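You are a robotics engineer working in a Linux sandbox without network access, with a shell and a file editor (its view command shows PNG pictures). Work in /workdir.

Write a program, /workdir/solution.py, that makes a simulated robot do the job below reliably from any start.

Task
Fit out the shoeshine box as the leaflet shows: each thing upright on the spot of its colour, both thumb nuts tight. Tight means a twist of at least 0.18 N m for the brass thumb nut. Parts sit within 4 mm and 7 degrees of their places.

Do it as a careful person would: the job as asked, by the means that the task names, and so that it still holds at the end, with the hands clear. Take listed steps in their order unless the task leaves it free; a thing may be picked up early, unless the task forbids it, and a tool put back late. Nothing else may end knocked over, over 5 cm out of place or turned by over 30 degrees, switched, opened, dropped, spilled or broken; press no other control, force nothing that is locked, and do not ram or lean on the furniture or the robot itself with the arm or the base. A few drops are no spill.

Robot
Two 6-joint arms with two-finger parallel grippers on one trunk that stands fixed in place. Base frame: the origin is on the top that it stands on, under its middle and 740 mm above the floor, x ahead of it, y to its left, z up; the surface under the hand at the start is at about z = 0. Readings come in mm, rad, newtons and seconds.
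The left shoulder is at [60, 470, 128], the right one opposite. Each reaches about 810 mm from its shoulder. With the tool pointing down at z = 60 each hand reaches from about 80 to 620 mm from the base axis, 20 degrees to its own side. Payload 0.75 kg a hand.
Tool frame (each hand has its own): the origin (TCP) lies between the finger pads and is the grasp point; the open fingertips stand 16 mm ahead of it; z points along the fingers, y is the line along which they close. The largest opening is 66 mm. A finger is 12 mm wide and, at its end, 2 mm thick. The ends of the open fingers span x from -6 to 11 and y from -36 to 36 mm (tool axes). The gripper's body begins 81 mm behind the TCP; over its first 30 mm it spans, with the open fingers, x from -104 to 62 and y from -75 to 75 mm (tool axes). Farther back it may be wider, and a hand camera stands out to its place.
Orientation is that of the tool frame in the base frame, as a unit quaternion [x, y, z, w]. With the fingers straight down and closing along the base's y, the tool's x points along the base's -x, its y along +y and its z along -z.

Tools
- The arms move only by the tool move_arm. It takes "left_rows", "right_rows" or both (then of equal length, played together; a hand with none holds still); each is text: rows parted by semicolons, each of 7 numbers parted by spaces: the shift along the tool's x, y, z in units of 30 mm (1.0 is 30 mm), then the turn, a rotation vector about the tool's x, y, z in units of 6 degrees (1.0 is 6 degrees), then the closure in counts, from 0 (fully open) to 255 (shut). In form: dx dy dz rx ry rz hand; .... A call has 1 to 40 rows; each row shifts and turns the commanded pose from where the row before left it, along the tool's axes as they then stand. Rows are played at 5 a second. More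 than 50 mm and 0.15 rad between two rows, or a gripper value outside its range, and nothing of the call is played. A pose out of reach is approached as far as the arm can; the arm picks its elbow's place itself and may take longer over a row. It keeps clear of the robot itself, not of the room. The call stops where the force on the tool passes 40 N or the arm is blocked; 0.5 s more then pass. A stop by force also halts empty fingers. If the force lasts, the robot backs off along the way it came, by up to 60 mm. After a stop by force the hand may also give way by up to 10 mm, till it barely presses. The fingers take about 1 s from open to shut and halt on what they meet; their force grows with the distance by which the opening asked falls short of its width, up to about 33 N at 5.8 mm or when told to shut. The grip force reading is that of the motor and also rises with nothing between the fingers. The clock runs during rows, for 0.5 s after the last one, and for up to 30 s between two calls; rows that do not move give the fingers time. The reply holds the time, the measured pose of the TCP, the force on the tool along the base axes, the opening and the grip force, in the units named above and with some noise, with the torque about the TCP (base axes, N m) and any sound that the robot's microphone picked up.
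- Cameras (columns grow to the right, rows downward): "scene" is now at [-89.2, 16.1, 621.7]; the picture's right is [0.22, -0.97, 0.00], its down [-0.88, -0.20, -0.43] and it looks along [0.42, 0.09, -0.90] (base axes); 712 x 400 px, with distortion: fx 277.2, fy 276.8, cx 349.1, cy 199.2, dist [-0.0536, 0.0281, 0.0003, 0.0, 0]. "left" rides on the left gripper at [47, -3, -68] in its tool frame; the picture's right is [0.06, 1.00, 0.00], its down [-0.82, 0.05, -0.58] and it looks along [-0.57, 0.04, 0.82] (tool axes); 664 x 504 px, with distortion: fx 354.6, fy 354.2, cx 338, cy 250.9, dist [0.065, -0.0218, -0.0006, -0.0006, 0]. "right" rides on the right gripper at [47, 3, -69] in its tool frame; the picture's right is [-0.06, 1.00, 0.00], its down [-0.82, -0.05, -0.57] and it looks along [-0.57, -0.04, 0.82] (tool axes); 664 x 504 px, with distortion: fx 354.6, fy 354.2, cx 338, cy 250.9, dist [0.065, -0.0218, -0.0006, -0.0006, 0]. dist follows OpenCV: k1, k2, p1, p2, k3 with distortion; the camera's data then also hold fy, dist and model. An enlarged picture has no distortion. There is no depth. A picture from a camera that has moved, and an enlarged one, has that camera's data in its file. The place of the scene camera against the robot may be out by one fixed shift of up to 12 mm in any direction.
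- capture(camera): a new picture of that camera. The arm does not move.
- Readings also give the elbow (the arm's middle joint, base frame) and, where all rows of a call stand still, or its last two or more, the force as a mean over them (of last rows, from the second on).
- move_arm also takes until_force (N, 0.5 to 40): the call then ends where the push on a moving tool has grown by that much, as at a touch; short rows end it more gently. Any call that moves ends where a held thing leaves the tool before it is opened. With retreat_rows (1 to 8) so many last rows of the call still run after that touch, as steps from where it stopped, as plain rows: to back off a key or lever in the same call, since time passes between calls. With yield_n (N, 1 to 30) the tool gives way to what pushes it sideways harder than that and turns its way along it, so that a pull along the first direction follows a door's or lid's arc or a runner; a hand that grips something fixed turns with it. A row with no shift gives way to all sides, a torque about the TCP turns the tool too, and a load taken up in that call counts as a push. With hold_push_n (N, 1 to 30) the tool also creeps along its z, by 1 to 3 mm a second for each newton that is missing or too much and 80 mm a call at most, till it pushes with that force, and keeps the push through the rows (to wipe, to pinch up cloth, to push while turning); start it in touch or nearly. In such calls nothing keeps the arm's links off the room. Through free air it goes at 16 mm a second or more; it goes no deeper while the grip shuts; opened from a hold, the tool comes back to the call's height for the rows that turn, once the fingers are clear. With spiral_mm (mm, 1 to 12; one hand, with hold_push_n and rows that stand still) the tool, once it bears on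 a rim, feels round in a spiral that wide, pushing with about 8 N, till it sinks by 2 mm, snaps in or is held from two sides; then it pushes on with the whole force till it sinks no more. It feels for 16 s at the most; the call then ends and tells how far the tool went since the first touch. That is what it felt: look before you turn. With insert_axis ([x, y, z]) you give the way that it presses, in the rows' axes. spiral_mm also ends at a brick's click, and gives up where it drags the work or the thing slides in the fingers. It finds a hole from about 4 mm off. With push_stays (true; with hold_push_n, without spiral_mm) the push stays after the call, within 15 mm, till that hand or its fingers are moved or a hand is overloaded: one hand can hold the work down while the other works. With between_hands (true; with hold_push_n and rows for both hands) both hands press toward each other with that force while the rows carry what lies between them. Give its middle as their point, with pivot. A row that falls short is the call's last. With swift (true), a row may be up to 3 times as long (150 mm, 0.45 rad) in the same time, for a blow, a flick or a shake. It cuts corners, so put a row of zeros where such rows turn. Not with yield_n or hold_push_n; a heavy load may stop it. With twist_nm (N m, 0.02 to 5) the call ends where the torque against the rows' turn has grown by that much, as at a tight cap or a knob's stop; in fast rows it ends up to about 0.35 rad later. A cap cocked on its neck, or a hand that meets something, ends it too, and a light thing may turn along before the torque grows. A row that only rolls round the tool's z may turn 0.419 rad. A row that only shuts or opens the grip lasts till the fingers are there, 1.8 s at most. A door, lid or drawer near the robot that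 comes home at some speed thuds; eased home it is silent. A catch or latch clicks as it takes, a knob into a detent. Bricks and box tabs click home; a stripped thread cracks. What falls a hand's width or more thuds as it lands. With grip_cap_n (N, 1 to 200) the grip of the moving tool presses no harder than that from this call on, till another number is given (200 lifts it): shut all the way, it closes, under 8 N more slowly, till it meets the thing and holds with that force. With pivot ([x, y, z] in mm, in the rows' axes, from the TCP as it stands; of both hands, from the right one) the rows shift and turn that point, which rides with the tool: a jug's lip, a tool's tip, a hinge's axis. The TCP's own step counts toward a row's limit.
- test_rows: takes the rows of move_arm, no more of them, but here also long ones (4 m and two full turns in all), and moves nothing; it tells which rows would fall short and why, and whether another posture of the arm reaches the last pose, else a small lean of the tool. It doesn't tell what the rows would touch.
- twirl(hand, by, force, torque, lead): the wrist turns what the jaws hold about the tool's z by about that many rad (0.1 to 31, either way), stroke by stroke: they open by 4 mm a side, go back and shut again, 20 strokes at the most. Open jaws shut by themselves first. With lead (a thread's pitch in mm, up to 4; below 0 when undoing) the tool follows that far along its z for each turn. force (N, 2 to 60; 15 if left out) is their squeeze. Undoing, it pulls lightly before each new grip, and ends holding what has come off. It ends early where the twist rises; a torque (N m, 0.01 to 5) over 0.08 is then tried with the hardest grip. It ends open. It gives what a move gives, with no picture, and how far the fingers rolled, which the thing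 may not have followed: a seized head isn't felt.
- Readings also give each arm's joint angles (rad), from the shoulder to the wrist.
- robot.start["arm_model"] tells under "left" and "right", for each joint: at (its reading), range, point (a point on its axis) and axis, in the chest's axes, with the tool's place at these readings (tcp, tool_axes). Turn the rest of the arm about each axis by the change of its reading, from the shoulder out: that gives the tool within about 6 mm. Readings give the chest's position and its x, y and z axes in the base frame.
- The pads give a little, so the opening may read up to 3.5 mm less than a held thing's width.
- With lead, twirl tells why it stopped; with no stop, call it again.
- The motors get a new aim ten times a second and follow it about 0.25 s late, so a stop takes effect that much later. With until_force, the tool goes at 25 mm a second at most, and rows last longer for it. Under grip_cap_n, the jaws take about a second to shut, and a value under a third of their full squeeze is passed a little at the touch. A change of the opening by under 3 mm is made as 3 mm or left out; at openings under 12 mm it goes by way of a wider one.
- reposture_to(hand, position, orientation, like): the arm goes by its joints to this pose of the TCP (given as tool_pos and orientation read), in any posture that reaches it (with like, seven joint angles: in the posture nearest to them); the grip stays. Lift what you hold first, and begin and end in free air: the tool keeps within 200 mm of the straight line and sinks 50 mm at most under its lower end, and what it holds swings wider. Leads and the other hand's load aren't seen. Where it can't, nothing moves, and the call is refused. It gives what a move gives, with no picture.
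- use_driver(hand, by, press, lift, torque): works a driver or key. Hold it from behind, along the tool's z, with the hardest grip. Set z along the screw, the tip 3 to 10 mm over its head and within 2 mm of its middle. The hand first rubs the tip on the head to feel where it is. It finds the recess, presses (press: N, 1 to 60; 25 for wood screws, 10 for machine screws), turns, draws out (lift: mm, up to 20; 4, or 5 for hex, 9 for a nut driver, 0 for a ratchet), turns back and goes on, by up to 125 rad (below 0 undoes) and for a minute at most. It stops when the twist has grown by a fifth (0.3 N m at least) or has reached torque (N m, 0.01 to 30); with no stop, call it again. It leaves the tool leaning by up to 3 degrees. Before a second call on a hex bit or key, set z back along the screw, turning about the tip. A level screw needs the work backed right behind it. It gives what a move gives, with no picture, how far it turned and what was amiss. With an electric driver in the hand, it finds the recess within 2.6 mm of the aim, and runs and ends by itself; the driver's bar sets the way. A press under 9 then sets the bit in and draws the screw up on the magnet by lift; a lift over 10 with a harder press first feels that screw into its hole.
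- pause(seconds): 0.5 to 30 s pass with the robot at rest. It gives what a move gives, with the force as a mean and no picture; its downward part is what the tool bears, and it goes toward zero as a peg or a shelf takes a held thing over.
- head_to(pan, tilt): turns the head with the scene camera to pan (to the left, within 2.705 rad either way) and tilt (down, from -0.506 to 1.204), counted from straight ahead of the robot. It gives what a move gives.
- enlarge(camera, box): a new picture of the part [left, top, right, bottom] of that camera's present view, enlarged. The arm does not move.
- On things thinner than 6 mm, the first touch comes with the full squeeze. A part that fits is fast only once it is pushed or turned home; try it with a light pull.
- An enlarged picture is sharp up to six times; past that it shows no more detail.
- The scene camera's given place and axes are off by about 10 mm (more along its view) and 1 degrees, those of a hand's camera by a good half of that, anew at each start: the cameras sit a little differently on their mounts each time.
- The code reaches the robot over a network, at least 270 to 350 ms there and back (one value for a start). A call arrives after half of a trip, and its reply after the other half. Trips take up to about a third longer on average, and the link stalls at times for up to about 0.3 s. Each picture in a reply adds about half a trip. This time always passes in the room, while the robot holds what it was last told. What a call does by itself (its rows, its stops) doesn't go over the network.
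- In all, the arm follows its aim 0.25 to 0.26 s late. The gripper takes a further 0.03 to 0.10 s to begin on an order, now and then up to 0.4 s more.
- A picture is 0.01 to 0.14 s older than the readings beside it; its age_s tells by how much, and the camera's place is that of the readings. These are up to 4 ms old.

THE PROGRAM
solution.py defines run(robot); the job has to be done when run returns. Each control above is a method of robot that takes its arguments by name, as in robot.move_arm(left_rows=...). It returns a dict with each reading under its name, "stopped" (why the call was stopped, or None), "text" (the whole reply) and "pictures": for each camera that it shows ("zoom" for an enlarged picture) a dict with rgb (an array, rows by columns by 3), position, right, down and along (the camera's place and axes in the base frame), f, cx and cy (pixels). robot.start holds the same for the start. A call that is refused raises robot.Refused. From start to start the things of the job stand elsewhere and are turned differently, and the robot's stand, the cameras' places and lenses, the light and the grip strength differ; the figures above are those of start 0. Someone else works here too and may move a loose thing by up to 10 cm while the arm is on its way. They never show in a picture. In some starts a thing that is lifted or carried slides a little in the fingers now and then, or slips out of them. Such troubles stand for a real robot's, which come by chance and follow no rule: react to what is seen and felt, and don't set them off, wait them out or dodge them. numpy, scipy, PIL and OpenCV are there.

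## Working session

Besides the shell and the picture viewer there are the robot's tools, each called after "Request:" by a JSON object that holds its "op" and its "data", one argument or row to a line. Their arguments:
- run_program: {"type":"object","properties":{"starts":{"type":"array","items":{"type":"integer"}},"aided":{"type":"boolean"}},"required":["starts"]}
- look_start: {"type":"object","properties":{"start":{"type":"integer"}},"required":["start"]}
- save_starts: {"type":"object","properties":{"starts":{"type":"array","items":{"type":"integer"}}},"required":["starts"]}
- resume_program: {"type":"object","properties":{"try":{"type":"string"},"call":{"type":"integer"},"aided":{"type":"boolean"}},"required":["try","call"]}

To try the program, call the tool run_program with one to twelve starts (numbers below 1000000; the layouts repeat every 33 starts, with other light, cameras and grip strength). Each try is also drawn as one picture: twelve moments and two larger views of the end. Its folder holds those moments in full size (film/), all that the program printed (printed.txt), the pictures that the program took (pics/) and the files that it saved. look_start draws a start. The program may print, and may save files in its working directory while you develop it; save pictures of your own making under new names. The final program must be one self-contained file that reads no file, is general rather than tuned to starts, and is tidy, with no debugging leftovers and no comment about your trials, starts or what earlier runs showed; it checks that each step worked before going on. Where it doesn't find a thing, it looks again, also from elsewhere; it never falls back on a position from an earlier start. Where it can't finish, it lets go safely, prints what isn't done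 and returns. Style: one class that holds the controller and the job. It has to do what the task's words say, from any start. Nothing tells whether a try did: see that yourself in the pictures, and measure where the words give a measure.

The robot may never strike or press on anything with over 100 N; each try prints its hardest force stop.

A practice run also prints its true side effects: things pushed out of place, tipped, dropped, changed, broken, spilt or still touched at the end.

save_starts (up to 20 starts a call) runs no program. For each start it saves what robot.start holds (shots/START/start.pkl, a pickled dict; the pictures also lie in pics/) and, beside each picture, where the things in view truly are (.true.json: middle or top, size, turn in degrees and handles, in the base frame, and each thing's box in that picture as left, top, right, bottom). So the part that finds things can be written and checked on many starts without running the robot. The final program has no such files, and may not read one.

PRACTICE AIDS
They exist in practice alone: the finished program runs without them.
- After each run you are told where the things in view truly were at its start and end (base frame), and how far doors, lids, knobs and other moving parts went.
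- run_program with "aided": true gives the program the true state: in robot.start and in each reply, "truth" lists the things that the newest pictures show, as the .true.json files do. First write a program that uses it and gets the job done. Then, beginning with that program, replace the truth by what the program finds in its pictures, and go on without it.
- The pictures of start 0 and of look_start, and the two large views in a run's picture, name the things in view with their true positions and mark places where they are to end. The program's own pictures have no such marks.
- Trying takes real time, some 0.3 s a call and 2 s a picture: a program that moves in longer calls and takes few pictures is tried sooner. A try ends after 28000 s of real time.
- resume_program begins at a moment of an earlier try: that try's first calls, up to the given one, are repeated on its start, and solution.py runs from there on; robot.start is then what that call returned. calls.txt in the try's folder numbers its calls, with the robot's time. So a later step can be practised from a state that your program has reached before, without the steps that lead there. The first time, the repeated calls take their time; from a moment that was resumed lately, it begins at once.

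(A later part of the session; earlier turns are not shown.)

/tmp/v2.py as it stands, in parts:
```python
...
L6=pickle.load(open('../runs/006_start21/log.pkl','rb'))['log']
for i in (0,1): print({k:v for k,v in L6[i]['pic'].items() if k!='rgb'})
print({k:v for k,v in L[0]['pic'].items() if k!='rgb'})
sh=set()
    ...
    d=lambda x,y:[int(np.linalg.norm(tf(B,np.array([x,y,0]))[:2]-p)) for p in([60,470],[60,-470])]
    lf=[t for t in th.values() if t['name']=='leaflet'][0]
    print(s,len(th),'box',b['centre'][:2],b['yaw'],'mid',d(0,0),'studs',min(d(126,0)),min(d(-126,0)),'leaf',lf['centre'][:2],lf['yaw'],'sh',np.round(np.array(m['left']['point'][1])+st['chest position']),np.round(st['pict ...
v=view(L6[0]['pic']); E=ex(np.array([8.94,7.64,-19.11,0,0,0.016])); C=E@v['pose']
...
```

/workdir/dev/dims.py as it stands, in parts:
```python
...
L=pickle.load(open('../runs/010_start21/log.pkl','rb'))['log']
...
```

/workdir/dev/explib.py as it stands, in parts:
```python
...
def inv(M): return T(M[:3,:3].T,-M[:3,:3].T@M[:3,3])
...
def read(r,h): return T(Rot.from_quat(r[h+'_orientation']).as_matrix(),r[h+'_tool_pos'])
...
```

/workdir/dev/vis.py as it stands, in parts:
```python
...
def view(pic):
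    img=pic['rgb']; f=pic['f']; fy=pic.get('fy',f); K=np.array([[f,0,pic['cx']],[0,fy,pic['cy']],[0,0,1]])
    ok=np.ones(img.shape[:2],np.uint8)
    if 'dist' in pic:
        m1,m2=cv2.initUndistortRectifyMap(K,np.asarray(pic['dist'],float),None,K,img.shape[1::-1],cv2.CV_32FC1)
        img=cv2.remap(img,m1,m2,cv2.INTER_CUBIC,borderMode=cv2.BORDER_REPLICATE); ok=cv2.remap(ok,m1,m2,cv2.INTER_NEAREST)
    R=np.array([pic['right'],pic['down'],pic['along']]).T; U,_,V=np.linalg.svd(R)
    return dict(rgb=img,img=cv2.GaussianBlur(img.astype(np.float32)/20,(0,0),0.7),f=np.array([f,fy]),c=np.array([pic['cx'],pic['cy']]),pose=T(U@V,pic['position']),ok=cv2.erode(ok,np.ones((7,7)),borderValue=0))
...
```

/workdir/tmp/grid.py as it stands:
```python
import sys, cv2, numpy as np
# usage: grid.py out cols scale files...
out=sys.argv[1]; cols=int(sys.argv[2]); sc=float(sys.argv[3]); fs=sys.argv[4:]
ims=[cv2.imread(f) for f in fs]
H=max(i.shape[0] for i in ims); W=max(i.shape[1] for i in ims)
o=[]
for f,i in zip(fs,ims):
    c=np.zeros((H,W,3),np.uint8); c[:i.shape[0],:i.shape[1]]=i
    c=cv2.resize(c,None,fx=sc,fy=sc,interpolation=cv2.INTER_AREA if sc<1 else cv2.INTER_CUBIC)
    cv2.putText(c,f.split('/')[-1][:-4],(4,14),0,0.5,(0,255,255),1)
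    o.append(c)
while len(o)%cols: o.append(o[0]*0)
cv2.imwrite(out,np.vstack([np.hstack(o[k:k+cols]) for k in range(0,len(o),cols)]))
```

View /workdir/tmp/a.png

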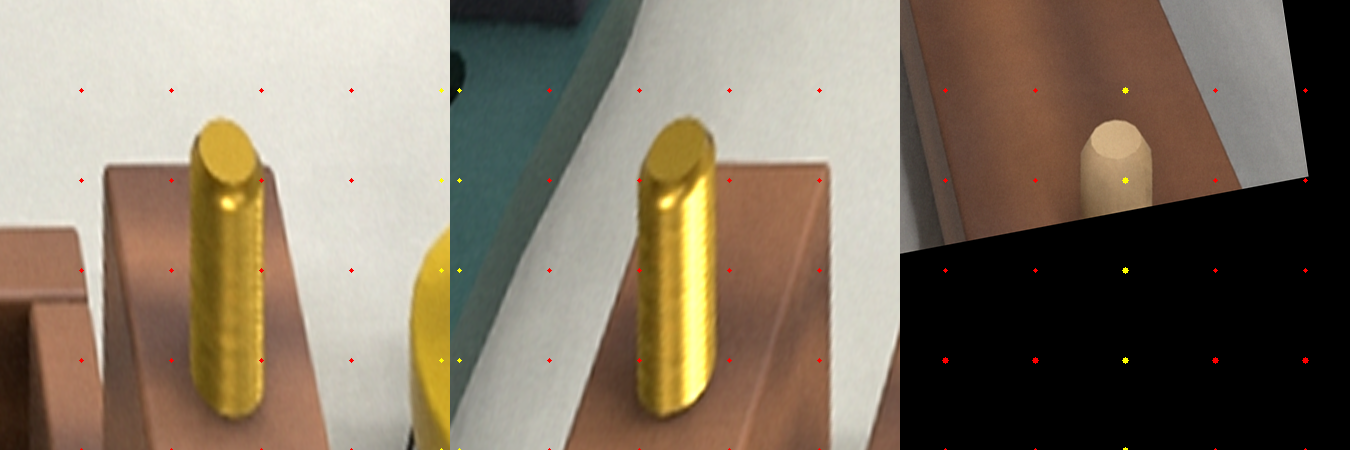

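```bash
cd /workdir/dev; python - <<'E'
import re
s=open('/tmp/v2.py').read()
s=s.replace("lf=[t for t in th.values() if t['name']=='leaflet'][0]","lf=[t for t in th.values() if 'leaflet' in t['name'] or t['size'][0]>300]; lf=lf[0] if lf else dict(name='none',centre=[0,0],yaw=0,size=0)")
s=s.replace(",'sh',np.round(np.array(m['left']['point'][1])+st['chest position']),np.round(st['pictures']['scene']['position']))",",'' if lf['size']==[420,193,265] else (lf['name'],lf['size']))")
s=s.replace("for i in (0,1): print","for i in (): print").replace("print({k:v for k,v in L[0]['pic'].items() if k!='rgb'})","print(repr(L[0]['pic']['right'].tolist()))")
open('/tmp/v2.py','w').write(s)
E
python /tmp/v2.py | sed -n '1p;11,40p'
```

```text
[0.998, 0.0632, 0.0004]
9 15 box [404.0, 3.0] 88.0 mid [580, 584] studs 487 485 leaf [0, 0] 0 ('none', 0)
10 15 box [337.0, -67.0] -89.0 mid [604, 489] studs 393 494 leaf [0, 0] 0 ('none', 0)
11 16 box [340.0, 80.0] -89.0 mid [480, 617] studs 509 383 leaf [629.0, 163.0] -92.0 
12 16 box [337.0, -31.0] -92.0 mid [572, 519] studs 415 468 leaf [610.0, -68.0] -87.0 
13 16 box [350.0, 85.0] -95.0 mid [482, 626] studs 512 397 leaf [605.0, 137.0] -90.0 
14 16 box [325.0, -41.0] -91.0 mid [575, 504] studs 401 468 leaf [617.0, -30.0] -90.0 
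15 16 box [332.0, 47.0] 178.0 mid [502, 584] studs 443 583 leaf [622.0, -12.0] -92.0 
16 16 box [378.0, 54.0] -105.0 mid [523, 612] studs 493 457 leaf [621.0, 41.0] -91.0 
17 16 box [403.0, 83.0] -97.0 mid [517, 650] studs 538 443 leaf [617.0, 70.0] -90.0 
18 16 box [320.0, -60.0] -95.0 mid [590, 485] studs 378 486 leaf [627.0, -30.0] -92.0 
19 16 box [334.0, 92.0] -89.0 mid [466, 625] studs 516 370 leaf [614.0, 94.0] -86.0 
20 16 box [395.0, -44.0] -99.0 mid [613, 541] studs 436 526 leaf [625.0, -33.0] -91.0 
21 16 box [323.0, 42.0] -90.0 mid [502, 575] studs 467 400 leaf [626.0, 36.0] -88.0 
22 16 box [345.0, -10.0] -83.0 mid [558, 541] studs 449 445 leaf [616.0, 27.0] -92.0 
23 16 box [337.0, -44.0] -89.0 mid [583, 508] studs 409 475 leaf [622.0, -11.0] -93.0 
24 16 box [318.0, 30.0] -91.0 mid [510, 562] studs 453 407 leaf [624.0, 87.0] -91.0 
25 16 box [350.0, -19.0] -91.0 mid [568, 536] studs 434 466 leaf [626.0, -29.0] -89.0 
26 16 box [282.0, -21.0] -88.0 mid [538, 500] studs 394 425 leaf [572.0, -22.0] -90.0 
27 15 box [284.0, 18.0] -95.0 mid [504, 536] studs 420 402 leaf [0, 0] 0 ('none', 0)
28 16 box [349.0, 62.0] -88.0 mid [499, 605] studs 500 400 leaf [620.0, 97.0] -92.0 
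29 16 box [324.0, 56.0] -90.0 mid [491, 588] studs 479 390 leaf [627.0, 7.0] -89.0 
30 15 box [300.0, -123.0] 94.0 mid [639, 421] studs 521 332 leaf [0, 0] 0 ('none', 0)
31 16 box [306.0, 72.0] -88.0 mid [467, 595] studs 485 363 leaf [524.0, 7.0] -86.0 
32 16 box [334.0, 68.0] 109.0 mid [486, 603] studs 366 524 leaf [622.0, 42.0] -90.0 
```

View /workdir/tmp/a.png

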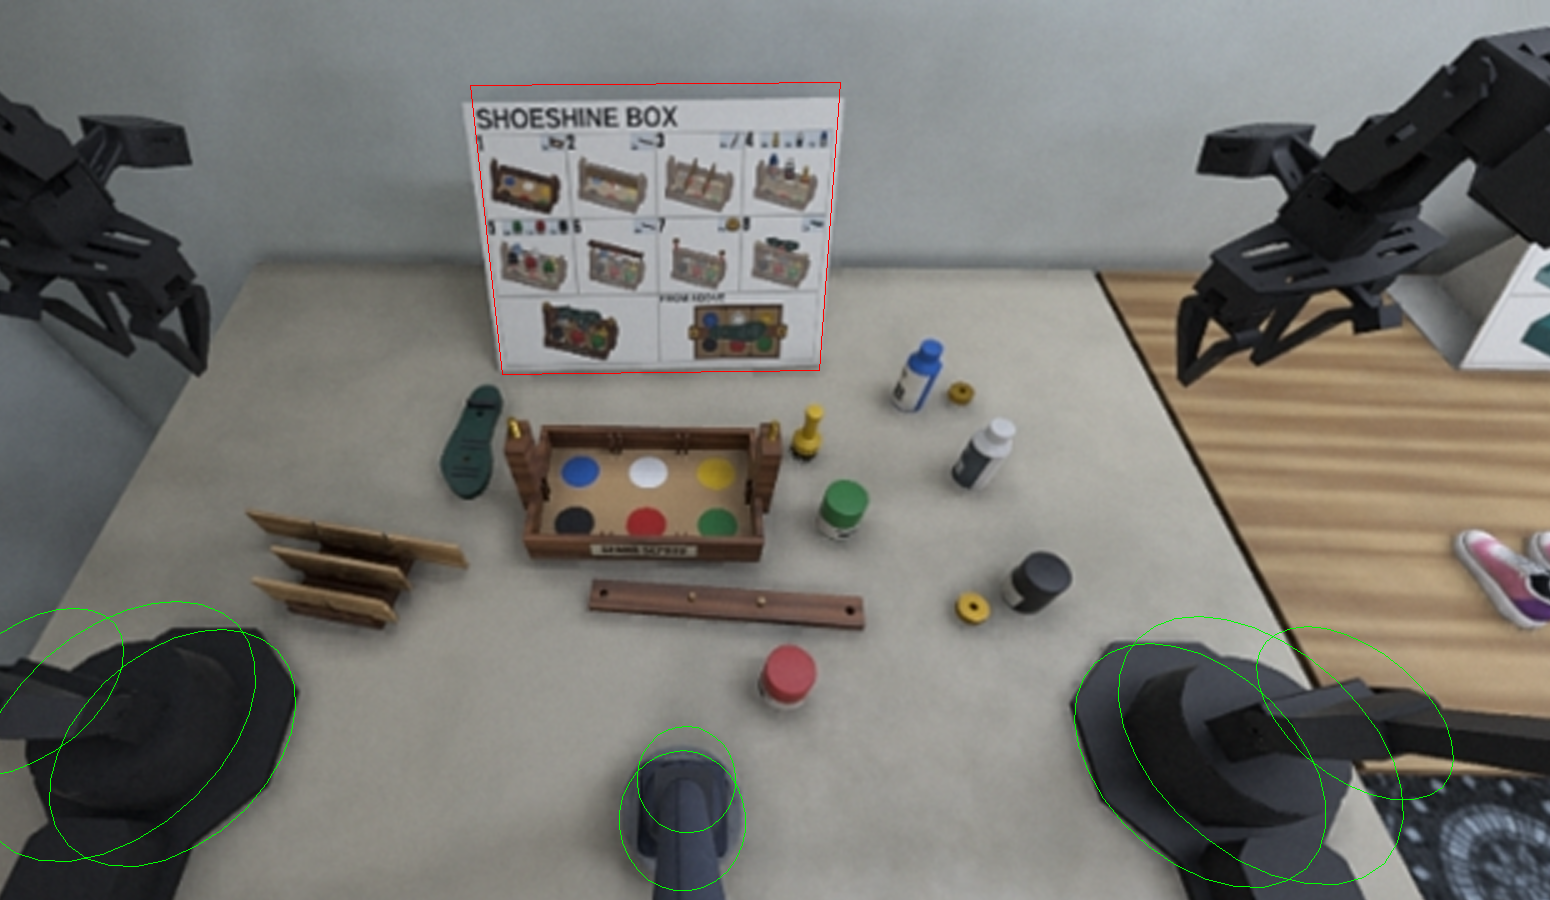

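```bash
cd /workdir; python tmp/grid.py tmp/b.png 2 1.0 shots/9/pics/000_scene.png shots/10/pics/000_scene.png shots/27/pics/000_scene.png shots/30/pics/000_scene.png
```

```text
(no output)
```

View /workdir/tmp/b.png

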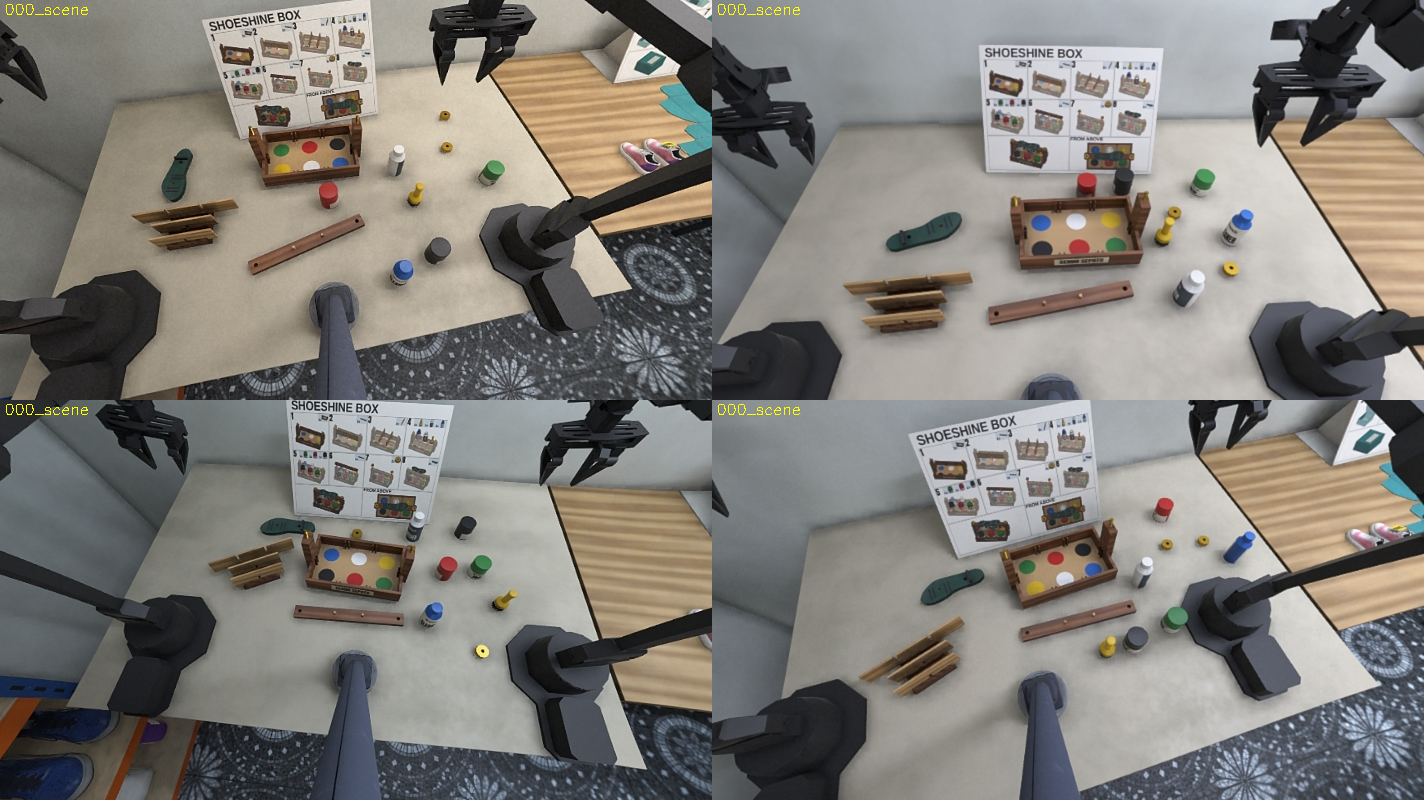

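```bash
mkdir -p /workdir/src; cd /workdir/src; cat > p1_geometry.py <<'E'
"""Fits out the shoeshine box as its leaflet shows.

Every thing has a small solid model whose edges are fitted to the pictures. One Kalman filter
joins these fits into the places of the things and the errors of the arms and cameras. Grasps
and paths are planned over a height map of the table. Lengths are in mm, angles in rad, and a
pose is a 4 x 4 matrix.
"""
import math
from functools import lru_cache
from itertools import product
from types import SimpleNamespace

import cv2
import numpy as np
from scipy.spatial import ConvexHull
from scipy.spatial.transform import Rotation


# ---------------------------------------------------------------------------- poses

def shift(x=0.0, y=0.0, z=0.0):
    pose = np.eye(4)
    pose[:3, 3] = x, y, z
    return pose


def turn(x=0.0, y=0.0, z=0.0):
    pose = np.eye(4)
    pose[:3, :3] = cv2.Rodrigues(np.array([x, y, z], float))[0]
    return pose


def twist(six):
    """The pose with this shift and rotation vector."""
    pose = turn(*six[3:])
    pose[:3, 3] = six[:3]
    return pose


def untwist(pose):
    return np.r_[pose[:3, 3], Rotation.from_matrix(pose[:3, :3]).as_rotvec()]


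def inverse(pose):
    back = np.eye(4)
    back[:3, :3] = pose[:3, :3].T
    back[:3, 3] = -pose[:3, :3].T @ pose[:3, 3]
    return back


def apply(pose, points):
    return np.asarray(points) @ pose[:3, :3].T + pose[:3, 3]


def slerp(start, end, share):
    return start @ twist(share * untwist(inverse(start) @ end))


def yaw_of(pose):
    return math.atan2(pose[1, 0], pose[0, 0])


def tilt_of(pose):
    return math.acos(np.clip(pose[2, 2], -1, 1))


def level(pose, z):
    """The upright pose at the same place and heading, at height z."""
    return shift(pose[0, 3], pose[1, 3], z) @ turn(z=yaw_of(pose))


# ---------------------------------------------------------------------------- solids

COLOURS = dict(
    table=(150, 147, 137), dark=(95, 58, 40), floor=(150, 118, 80), light=(150, 112, 65),
    brass=(160, 120, 25), blue=(35, 80, 170), white=(195, 197, 210), yellow=(180, 145, 25),
    black=(35, 35, 40), red=(165, 40, 40), green=(45, 115, 55), sole=(38, 68, 62),
    hole=(25, 18, 14), robot=(28, 28, 30), rib=(40, 40, 42), paper=(190, 190, 195))


def solid(corners, colour, lines=(), rings=(), cone=None):
    """A convex body, with the lines, rings and round side that a camera may see as edges."""
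    corners = np.array(corners, float)
    planes = np.unique(ConvexHull(corners).equations.round(6), axis=0)
    faces = planes[:, :3].copy()
    if cone:
        faces[:, 0], faces[:, 1] = np.hypot(faces[:, 0], faces[:, 1]), 0
    middle = (corners.min(0) + corners.max(0)) / 2
    return SimpleNamespace(
        corners=corners, planes=planes, faces=faces, colour=COLOURS[colour], middle=middle,
        radius=np.linalg.norm(corners - middle, axis=1).max(),
        lines=[(corners[i], corners[j]) for i, j in lines], rings=rings, cone=cone)


def block(xs, ys, zs, colour):
    lines = [(i, i | bit) for i in range(8) for bit in (1, 2, 4) if not i & bit]
    return solid(list(product(xs, ys, zs)), colour, lines)


def cone(low, high, colour, x=0.0, y=0.0, rings=(0, 1), side=True):
    """An upright cone between two circles, each given as (radius, height)."""
    around = np.arange(32) * np.pi / 16
    circles = [(x, y, *low), (x, y, *high)]
    corners = [(x + 1.002 * r * np.cos(a), y + 1.002 * r * np.sin(a), z)
               for r, z in (low, high) for a in around]
    body = solid(corners, colour, rings=[circles[i] for i in rings], cone=circles)
    body.cone = circles if side else None
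    return body


def disc(radius, z, colour, x=0.0, y=0.0):
    return cone((radius, z), (radius, z + 0.05), colour, x, y, rings=(1,), side=False)


def skin(solids, spacing, facing):
    """Points over those faces of the solids that do not look away from a direction."""
    points = []
    for body in solids:
        hull = ConvexHull(body.corners)
        for a, b, c in body.corners[hull.simplices[hull.equations[:, :3] @ facing > -0.3]]:
            n = int(max(np.linalg.norm([b - a, c - a, c - b], axis=1)) / spacing * 1.5) + 1
            i, j = np.nonzero(np.add.outer(np.arange(n + 1), np.arange(n + 1)) <= n)
            points.append(a + np.outer(i / n, b - a) + np.outer(j / n, c - a))
    points = np.vstack(points)
    thinned = points[np.unique(np.round(points / spacing), axis=0, return_index=True)[1]]
    return np.vstack([thinned] + [body.corners for body in solids if len(body.corners) < 20])


# ---------------------------------------------------------------------------- the things

FLOOR, RIM, POST_TOP, STUD_TOP, STUD_X, SLOT_X = 12.0, 46.0, 122.0, 147.0, 126.0, 39.0
BAR_TOP = POST_TOP + 12
SPOTS = dict(blue=(-79, 35), white=(0, 35), yellow=(79, 35),
             black=(-79, -35), red=(0, -35), green=(79, -35))
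SOLE = [(-84, 0), (-80.2, 11.3), (-67.4, 19.3), (-51.7, 21), (-26.3, 18.4), (0, 18.3),
        (25.7, 27.6), (43.9, 30.3), (61.3, 30.2), (74.8, 25.6), (82.5, 17), (84.8, 8.5),
        (74.4, -8.6), (62.3, -19.4), (42.9, -29.2), (26.2, -30.3), (-24.5, -23.1), (-66, -19.7),
        (-79.8, -12.1)]


def box_solids():
    solids = [block((-116, 116), (-68, 68), (4, FLOOR), "floor")]
    for s in (-1, 1):
        solids += [block((-124, 124), (68 * s, 76 * s), (4, RIM), "dark"),
                   block((116 * s, 124 * s), (-68, 68), (4, RIM), "dark"),
                   block((116 * s, 135.8 * s), (-19.8, 19.8), (FLOOR, POST_TOP), "dark"),
                   cone((4, POST_TOP), (4, STUD_TOP), "brass", STUD_X * s, rings=(), side=False)]
        for t in (-1, 1):
            solids.append(block((110 * s, 116 * s), (2.9 * t, 6.9 * t), (FLOOR, 42), "dark"))
            solids += [block((x + 2.9 * t, x + 6.9 * t), (62 * s, 68 * s), (FLOOR, 42), "dark")
                       for x in (-SLOT_X, SLOT_X)]
    return solids + [disc(22, FLOOR, colour, *spot) for colour, spot in SPOTS.items()]


def holder_solids():
    return [block((-45, 45), (-45, 45), (0, 12), "dark")] + [
        block((-45, 45), (y + 2.8 * s, y + 8.3 * s), (12, 26), "dark")
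        for y in (-35, 0, 35) for s in (-1, 1)]


def divider_solids(upper, lower):
    return ([block(xs, (-2.5, 2.5), (22, 44), "light") for xs in upper]
            + [block(xs, (-2.5, 2.5), (0, 22), "light") for xs in lower])


def bottle_solids(colour):
    return [cone((20, 0), (20, 69.5), colour), cone((20, 69.5), (10, 79), colour, rings=()),
            cone((12.7, 80), (12.7, 94.8), colour)]


def jar_solids(colour):
    return [cone((23, 0), (23, 32), colour, rings=(0,)),
            cone((23, 32), (20.5, 40), colour, rings=(), side=False),
            cone((22.3, 40), (22.3, 55.6), colour)]


def brush_solids():
    return [cone((16, 0), (15, 17), "black", rings=(), side=False),
            cone((17, 17), (17, 27.3), "yellow"),
            cone((17, 27.3), (8, 33), "yellow", rings=(), side=False),
            cone((8, 33), (8, 60), "yellow", rings=()),
            cone((8, 60), (10.2, 75), "yellow", rings=(1,))]


def nut_solids():
    return [cone((9, 0), (9, 5.4), "brass", rings=(), side=False),
            cone((14.6, 5.4), (14.6, 16), "brass"), disc(4.15, 16, "hole")]


def bar_solids():
    solids = [block((-140, 140), (-15.9, 15.9), (0, 12), "dark")]
    for s in (-1, 1):
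        solids += [disc(4.65, 12, "hole", STUD_X * s),
                   cone((4, 12), (3.4, 23), "light", 35 * s, rings=(), side=False)]
    return solids


def footrest_solids():
    solids = []
    for part in ([16, 17, 18, 0, 1, 2, 3, 4], [4, 5, 15, 16], list(range(5, 16))):
        n = len(part)
        lines = [(i + k, (i + 1) % n + k) for i in range(n) for k in (0, n)
                 if (part[(i + 1) % n] - part[i]) % len(SOLE) == 1]
        solids.append(solid([(*SOLE[i], z) for z in (0, 12) for i in part], "sole", lines))
    return (solids + [disc(4.3, 12, "hole", x) for x in (-35, 35)]
            + [block((-49.9, -43.1), (-17.8, 17.8), (12, 21.6), "rib")]
            + [block((x - 2, x + 2), (-12.1, 20), (12, 13), "rib") for x in (8, 18, 48, 58)])


def leaflet_solids():
    """A card that leans back, in slices so that the height map follows its slope."""
    solids = [solid([(x, y, z) for x in (-210, 210) for y, z in ((0, 0), (153, 265), (193, 0))],
                    "paper", [(0, 3), (1, 4), (0, 1), (3, 4)])]
    solids[0].slices = [np.array(list(product((-210, 210), (y, 193), [(y + 9) * 265 / 153])))
                        for y in range(0, 153, 9)]
    return solids


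def kind(solids, symmetry=1, width=0.0, tip=0.0, offsets=(0,), seats=(), gates=()):
    """What is known of a sort of thing.

    symmetry: how many turns about its upright leave it the same (24 stands for round);
    width, tip, offsets: its width in the grip, the fingertips' height and their places along it;
    seats: its places in the box; gates: heights over the seat where it has to be lined up.
    """
    return SimpleNamespace(
        solids=solids, width=width, tip=tip, offsets=offsets, seats=seats, gates=gates,
        turns=[turn(z=2 * np.pi * k / symmetry) for k in range(symmetry)], round=symmetry > 2,
        top=max(body.corners[:, 2].max() for body in solids),
        skin=skin(solids, 5, (0, 0, -1)) if seats else None)


def cell_kind(solids, colour, width, tip):
    return kind(solids, 24, width, tip, seats=[shift(*SPOTS[colour], FLOOR)], gates=(52, 9))


SHORT_DIVIDER = kind(divider_solids([(-67, 67)], [(-67, -3), (3, 67)]), 2, 5, 23,
                     (-42, -33, -24, 24, 33, 42), gates=(48, 37),
                     seats=[shift(x, 0, FLOOR) @ turn(z=np.pi / 2) for x in (-SLOT_X, SLOT_X)])
NUT = kind(nut_solids(), 24, 29.5, 5, seats=[shift(x, 0, BAR_TOP) for x in (-STUD_X, STUD_X)],
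           gates=(17,))
KINDS = {
    "box": kind(box_solids()),
    "leaflet": kind(leaflet_solids()),
    "holder": kind(holder_solids(), 2),
    "long divider": kind(
        divider_solids([(-115, -42.2), (-35.8, 35.8), (42.2, 115)], [(-115, 115)]), 2, 5, 23,
        (-60, -20, 0, 20, 60), [shift(z=FLOOR)], (114, 34)),
    "short divider 1": SHORT_DIVIDER,
    "short divider 2": SHORT_DIVIDER,
    "brush": cell_kind(brush_solids(), "yellow", 16, 52),
    "white bottle": cell_kind(bottle_solids("white"), "white", 40, 54),
    "blue bottle": cell_kind(bottle_solids("blue"), "blue", 40, 54),
    "green jar": cell_kind(jar_solids("green"), "green", 44.6, 41),
    "red jar": cell_kind(jar_solids("red"), "red", 44.6, 41),
    "black jar": cell_kind(jar_solids("black"), "black", 44.6, 41),
    "bar": kind(bar_solids(), 2, 32, 3, (-60, -15, 0, 15, 60), [shift(z=POST_TOP)], (29,)),
    "nut 1": NUT,
    "nut 2": NUT,
    "footrest": kind(footrest_solids(), 1, 43, 4, (-14,), [shift(z=BAR_TOP)], (15,)),
}
STEPS = [name for name in KINDS if KINDS[name].seats]


# ---------------------------------------------------------------------------- the robot

HANDS = ("left", "right")
UPPER_ARM, FOREARM, WRIST = 305.9, 300.0, 199.7
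LOWEST = np.array([-2.9, -1.5, 0.28, -1.6, 0.2, -2.95])
HIGHEST = np.array([2.9, 1.38, 2.8, 1.6, 2.14, 2.95])
LEVERS = np.array([600, 600, 450, 250, 250, 250])
FRICTION = np.array([3.5, 6, 4.5, 3, 3.5, 3]) / 1000
CLOSURES = ((0, 5.6, 9.9, 22.1, 34.9, 49.9, 66), (255, 235, 215, 170, 120, 60, 0))
FINGERTIP = shift(3.6, 0, 15.8)
HAND_BODY = [block((-38, 30), (-76, 76), (-110, -81), "robot"),
             block((38, 62), (-14, 14), (-100, -71), "robot"),
             block((-114, -38), (-24, 24), (-140, -92), "robot"),
             block((-40, 32), (-32, 32), (-225, -110), "robot")]
LINK = [block((-33, 33), (-33, 33), (-20, 310), "robot")]
ARM_BASE = [cone((108, 0), (108, 16), "robot"), cone((74, 16), (74, 78), "robot"),
            cone((52, 78), (52, 165), "robot"), block((-210, -60), (-55, 55), (0, 70), "robot")]
POLE = [cone((56, 0), (56, 40), "robot"), cone((40, 40), (40, 450), "robot")]


def links(shoulder, joints):
    """The frames of upper arm, forearm and tool; the z of each runs along its link."""
    waist, lift, elbow, roll, pitch, spin = joints
    upper = shift(*shoulder) @ turn(z=waist) @ turn(y=lift)
    fore = upper @ shift(z=UPPER_ARM) @ turn(y=elbow)
    tool = fore @ shift(z=FOREARM) @ turn(z=roll) @ turn(y=pitch) @ turn(z=spin) @ shift(z=WRIST)
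    return upper, fore, tool


def joints_for(shoulder, tool):
    """The joints, elbow up, that give this pose; beyond reach, those of the stretched arm."""
    x, y, z = tool[:3, 3] - WRIST * tool[:3, 2] - shoulder
    out = math.hypot(x, y)
    bend = (out * out + z * z - UPPER_ARM ** 2 - FOREARM ** 2) / (2 * UPPER_ARM * FOREARM)
    elbow = math.acos(max(-1.0, min(1.0, bend)))
    waist = math.atan2(y, x)
    lift = math.atan2(out, z) - math.atan2(FOREARM * math.sin(elbow),
                                           UPPER_ARM + FOREARM * math.cos(elbow))
    rest = (turn(z=waist) @ turn(y=lift + elbow)).T @ tool
    return np.array([waist, lift, elbow, math.atan2(rest[1, 2], rest[0, 2]),
                     math.acos(max(-1.0, min(1.0, rest[2, 2]))),
                     math.atan2(rest[2, 1], -rest[2, 0])])


def joint_errors(errors, joints):
    """How far the joints stand from their readings: offsets, and give under the arm's weight."""
    upper, fore = math.sin(joints[1]), math.sin(joints[1] + joints[2])
    hand = math.sin(joints[1] + joints[2] + joints[4])
    return errors[:6] + (0, errors[6] * upper + errors[7] * fore, errors[8] * fore, 0,
                         errors[9] * hand, 0)


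@lru_cache(maxsize=64)
def finger_solids(opening):
    sections = [((-1.35, 8.6), (-0.1, 1.5), 15.8), ((-19, 18.3), (4.9, 23.5), -33),
                ((-27, 26), (7.2, 27), -55), ((-27, 28), (9.7, 27), -81)]
    return [solid([(x, s * (opening / 2 + y), z) for xs, ys, z in sections
                   for x, y in product(xs, ys)], "robot", [(0, 2), (2, 3), (0, 4), (3, 7)])
            for s in (-1, 1)]


@lru_cache(maxsize=64)
def hand_skin(opening):
    return np.vstack([skin(finger_solids(opening), 3.5, (0, 0, 1)), skin(HAND_BODY, 7, (0, 0, 1))])


# ---------------------------------------------------------------------------- height map

MAP_CORNER, MAP_CELL, MAP_SHAPE = np.array([-260, -860]), 2.0, (860, 540)
MARGINS = (2, 4, 8, 14, 26)
WALL_X = 735


def height_maps(bodies):
    """How high things stand over each cell of the table, grown by each of the margins."""
    heights = np.full(MAP_SHAPE, -50, np.float32)
    parts = [apply(pose, corners) for pose, solids in bodies for body in solids
             for corners in getattr(body, "slices", [body.corners])]
    for corners in sorted(parts, key=lambda corners: corners[:, 2].max()):
        cells = np.round((corners[:, :2] - MAP_CORNER) / MAP_CELL).astype(np.int32)
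        cv2.fillConvexPoly(heights, cv2.convexHull(cells), float(corners[:, 2].max()))
    heights[:, int((WALL_X - MAP_CORNER[0]) / MAP_CELL):] = 1000
    sizes = [2 * int(margin / MAP_CELL) + 1 for margin in MARGINS]
    return [cv2.dilate(heights, cv2.getStructuringElement(cv2.MORPH_ELLIPSE, (size, size)))
            + 0.7 * margin for size, margin in zip(sizes, MARGINS)]


def clearance(maps, points):
    """The widest margin that all points keep; 0 if they touch the table or a thing."""
    if points[:, 2].min() < 1:
        return 0
    cells = ((points[:, :2] - MAP_CORNER) / MAP_CELL + 0.5).astype(int)
    index = np.ravel_multi_index((cells[:, 1], cells[:, 0]), MAP_SHAPE, mode="clip")
    heights = points[:, 2]
    for margin, grown in zip(MARGINS[::-1], maps[::-1]):
        near = heights < grown.take(index)
        if not near.any():
            return margin
        index, heights = index[near], heights[near]
    return 0


E
cat > p2_vision.py <<'E'
# ---------------------------------------------------------------------------- fitting edges

def camera_pose(picture):
    pose = shift(*picture["position"])
    left, _, right = np.linalg.svd(np.c_[picture["right"], picture["down"], picture["along"]])
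    pose[:3, :3] = left @ right
    return pose


def make_view(camera, picture):
    """A picture without distortion, with its camera's data."""
    rgb = np.asarray(picture["rgb"])
    focal = np.array([picture["f"], picture.get("fy", picture["f"])])
    centre = np.array([picture["cx"], picture["cy"]])
    valid = np.ones(rgb.shape[:2], np.uint8)
    if "dist" in picture:
        lens = np.array([[focal[0], 0, centre[0]], [0, focal[1], centre[1]], [0, 0, 1]])
        grid = cv2.initUndistortRectifyMap(lens, np.asarray(picture["dist"], float), None, lens,
                                           rgb.shape[1::-1], cv2.CV_32FC1)
        rgb = cv2.remap(rgb, *grid, cv2.INTER_CUBIC, borderMode=cv2.BORDER_REPLICATE)
        valid = cv2.remap(valid, *grid, cv2.INTER_NEAREST)
    return SimpleNamespace(
        camera=camera, pose=camera_pose(picture), focal=focal, centre=centre, rgb=rgb, slopes={},
        image=cv2.GaussianBlur(rgb.astype(np.float32) / 20, (0, 0), 0.7),
        valid=cv2.erode(valid, np.ones((9, 9)), borderValue=0))


def project(view, points):
    return points[..., :2] / np.maximum(points[..., 2:], 1.0) * view.focal + view.centre


def sample(image, pixels):
    """The image at a two-dimensional array of pixel places; 0 outside."""
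    return cv2.remap(image, np.clip(pixels, -9, 9999).astype(np.float32), None, cv2.INTER_LINEAR)


def cast(view, bodies, pixels):
    """Depth, colour and face direction of the nearest solid behind each pixel."""
    rays = np.c_[(pixels - view.centre) / view.focal, np.ones(len(pixels))]
    units = rays / np.linalg.norm(rays, axis=1, keepdims=True)
    depth, face = np.full(len(rays), 1e6), np.zeros((len(rays), 3))
    colour = np.tile(np.array(COLOURS["table"], float), (len(rays), 1))
    for pose, solids in bodies:
        eye = inverse(pose)[:3, 3]
        for body in solids:
            middle = apply(pose, body.middle)
            index = np.nonzero(middle @ middle - (units @ middle) ** 2 < body.radius ** 2 + 0.1)[0]
            if not len(index):
                continue
            slope = rays[index] @ (pose[:3, :3] @ body.planes[:, :3].T) + 1e-12
            meet = -(body.planes[:, :3] @ eye + body.planes[:, 3]) / slope
            entry = np.where(slope < 0, meet, -1e9)
            near = entry.max(1)
            hit = (near < np.where(slope > 0, meet, 1e9).min(1)) & (near > 1) & (near < depth[index])
            index = index[hit]
            depth[index], colour[index] = near[hit], body.colour
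            face[index] = body.faces[entry[hit].argmax(1)] @ pose[:3, :3].T
    return depth, colour, face


def edge_points(solids, eye, spacing):
    """Points along the solids' edges as seen from eye, and the edges' directions there."""
    points, tangents = [], []
    for body in solids:
        lines = list(body.lines)
        if body.cone:
            (x, y, r0, z0), (_, _, r1, z1) = body.cone
            radius = r0 + (r1 - r0) * (eye[2] - z0) / (z1 - z0)
            spread = math.acos(np.clip(radius / (math.hypot(eye[0] - x, eye[1] - y) + 1e-6), -1, 1))
            for a in math.atan2(eye[1] - y, eye[0] - x) + np.array([-spread, spread]):
                out = np.array([math.cos(a), math.sin(a), 0])
                lines.append(((x, y, z0) + r0 * out, (x, y, z1) + r1 * out))
        for start, end in lines:
            length = np.linalg.norm(end - start)
            n = max(1, int(length / spacing))
            points.append(start + np.outer((np.arange(n) + 0.5) / n, end - start))
            tangents.append(np.tile((end - start) / length, (n, 1)))
        for x, y, radius, z in body.rings:
            a = np.linspace(0, 2 * np.pi, max(16, int(2 * np.pi * radius / spacing)), False)
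            points.append(np.c_[x + radius * np.cos(a), y + radius * np.sin(a), 0 * a + z])
            tangents.append(np.c_[-np.sin(a), np.cos(a), 0 * a])
    return np.vstack(points), np.vstack(tangents)


def visible_edges(view, pose, solids, others):
    """The edge points that the camera should see, with their normals and changes of colour."""
    eye = inverse(pose)[:3, 3]
    points, tangents = edge_points(solids, eye, min(6 * np.linalg.norm(eye) / view.focal[0], 6))
    seen = apply(pose, points)
    pixels = project(view, seen)
    along = project(view, seen + 0.1 * tangents @ pose[:3, :3].T) - pixels
    length = np.linalg.norm(along, axis=1)
    size = np.maximum(seen[:, 2], 1) / view.focal[0]
    keep = (seen[:, 2] > 15) & (length * size > 0.025) & (sample(view.valid, pixels[None])[0] > 0)
    points, pixels, size, far = points[keep], pixels[keep], size[keep], seen[keep, 2]
    normals = along[keep, ::-1] * (-1, 1) / length[keep, None]
    close = np.maximum(0.45, 0.12 / size)
    across = np.array([-close - 1.4, -close, close, close + 1.4])[..., None] * normals
    depth, colour, face = [part.reshape(4, len(points), *part.shape[1:]) for part in cast(
        view, [(pose, solids)] + others, (pixels + across).reshape(-1, 2))]

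    def same(i, j):
        return ((np.abs(colour[i] - colour[j]).sum(1) < 1)
                & (np.linalg.norm(face[i] - face[j], axis=1) < 0.5)
                & (np.abs(depth[i] - depth[j]) < 3 + 15 * size))

    keep = ((np.minimum(depth[1], depth[2]) > far - 5 - 3 * size)
            & (np.maximum(depth[1], depth[2]) > far - 1 - 2 * size)
            & ~same(1, 2) & same(0, 1) & same(2, 3))
    change = (colour[3] - colour[0])[keep]
    contrast = np.linalg.norm(change, axis=1, keepdims=True)
    return SimpleNamespace(points=points[keep], normals=normals[keep], size=size[keep],
                           change=np.where(contrast > 30, change / (contrast + 1e-6), 0),
                           weight=np.where(contrast[:, 0] > 30, 1.0, 0.35))


def edge_strength(slope, change):
    """0 to 1: how well a colour slope across an edge agrees with the expected change."""
    steep = np.linalg.norm(slope, axis=-1) + 1e-6
    agree = np.where(change.any(-1), np.clip(0.3 + (slope * change).sum(-1) / steep, 0, 1), 0.7)
    return agree * steep ** 2 / (steep ** 2 + 0.05)


def match_edges(view, pixels, edges, spread):
    """For each edge point, how far along its normal the picture has an edge, and how good."""
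    reach = int(2 * spread + 1)
    line = pixels[:, None] + np.arange(-reach - 2, reach + 3)[:, None] * edges.normals[:, None]
    along = edges.normals[:, None, ::-1] * (-1, 1)
    profile = sum(sample(view.image, line + step * along) for step in (-1.5, 0, 1.5)) / 3
    slope = (profile[:, 2:] - profile[:, :-2]) / 2
    steep = np.linalg.norm(slope, axis=2)
    before, here, after = steep[:, :-2], steep[:, 1:-1], steep[:, 2:]
    bend = np.minimum(before - 2 * here + after, -1e-6)
    offset = np.arange(-reach, reach + 1) + np.clip((before - after) / (2 * bend), -0.5, 0.5)
    good = ((here >= before) & (here > after)) * edge_strength(slope[:, 1:-1], edges.change[:, None])
    best = (good * np.exp(-0.5 * (offset / spread) ** 2)).argmax(1)
    rows = np.arange(len(best))
    return offset[rows, best], good[rows, best]


def edge_jacobian(view, pose, edges):
    """How each edge point moves along its normal, in pixels, when the thing shifts and turns."""
    seen = apply(pose, edges.points)
    flat = edges.normals * view.focal / seen[:, 2:]
    push = np.c_[flat, -(flat * seen[:, :2]).sum(1) / seen[:, 2]] @ pose[:3, :3]
    return np.c_[push, np.cross(edges.points, push)]


def blurred_slopes(view, blur):
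    if blur not in view.slopes:
        soft = cv2.GaussianBlur(view.image, (0, 0), blur) * (blur / 2)
        view.slopes[blur] = [cv2.Sobel(soft, cv2.CV_32F, *axis, ksize=1) / 2
                             for axis in ((1, 0), (0, 1))]
    return view.slopes[blur]


def search(view, pose, edges, prior):
    """The move within the prior that best lays the edges on the picture, from coarse to fine."""
    jacobian = edge_jacobian(view, pose, edges)
    spread = math.sqrt(((jacobian @ prior) * jacobian).sum(1).mean())
    if spread < 1.5:
        return np.zeros(6)
    random = np.random.default_rng(0)
    some = random.permutation(len(edges.points))[:150]
    normals, weight = edges.normals[some], edges.weight[some] / edges.weight[some].sum()
    known, stiff = np.linalg.inv(prior), jacobian.T @ jacobian / len(jacobian)
    moves = random.multivariate_normal(np.zeros(6), 2 * prior, 1500)
    for blur in [b for b in (12, 8, 5, 3.5, 2.5) if b < 0.6 * spread] + [2, 1.5]:
        turned = edges.points[some] @ Rotation.from_rotvec(moves[:, 3:]).as_matrix().swapaxes(1, 2)
        pixels = project(view, apply(pose, turned + moves[:, None, :3]))
        slope = sum(sample(image, pixels) * normals[:, [axis]]
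                    for axis, image in enumerate(blurred_slopes(view, blur)))
        score = (edge_strength(slope / 2, edges.change[some]) @ weight
                 - 0.003 * ((moves @ known) * moves).sum(1))
        best = moves[np.argsort(-score)[:30]]
        jitter = np.linalg.inv(known + 3 * stiff / blur ** 2)
        moves = np.vstack([best, best.repeat(20, 0)
                           + random.multivariate_normal(np.zeros(6), jitter, 600, "ignore")])
    return moves[0]


def track(view, pose, solids, prior, others):
    """Fits a thing near pose. others(move) gives the bodies around it, in the camera's frame.

    Gives its move, the covariance of that and the share of its edges that were found;
    or None if too little of it is in view.
    """
    move, known = np.zeros(6), np.linalg.inv(prior)
    for stage, spread in enumerate((0, 2.5, 2, 1.5, 1.2, 1)):
        if stage in (0, 1, 4):
            edges = visible_edges(view, pose @ twist(move), solids, others(move))
            if edges.weight.sum() < 10:
                return None
        if not spread:
            move = search(view, pose, edges, prior)
            continue
        now = pose @ twist(move)
        miss, good = match_edges(view, project(view, apply(now, edges.points)), edges, spread)
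        jacobian, step = edge_jacobian(view, now, edges), np.zeros(6)
        noise = np.hypot(0.4, 0.12 / edges.size)
        trust = good * edges.weight / noise ** 2 / max(1.0, len(good) / 60)
        for _ in range(4):
            weight = trust / (1 + ((miss - jacobian @ step) / (1.4 * spread * noise)) ** 2)
            information = (jacobian.T * weight) @ jacobian + known
            step = np.linalg.solve(information, (jacobian.T * weight) @ miss - known @ move)
        move = move + step
    edges.found = (good > 0.2) & (np.abs(miss - jacobian @ step) < 2.5 * noise)
    return SimpleNamespace(move=move, covariance=np.linalg.inv(information), edges=edges,
                           share=np.average(edges.found, weights=edges.weight),
                           surprise=math.sqrt(move @ known @ move))


E
```

```text
(no output)
```

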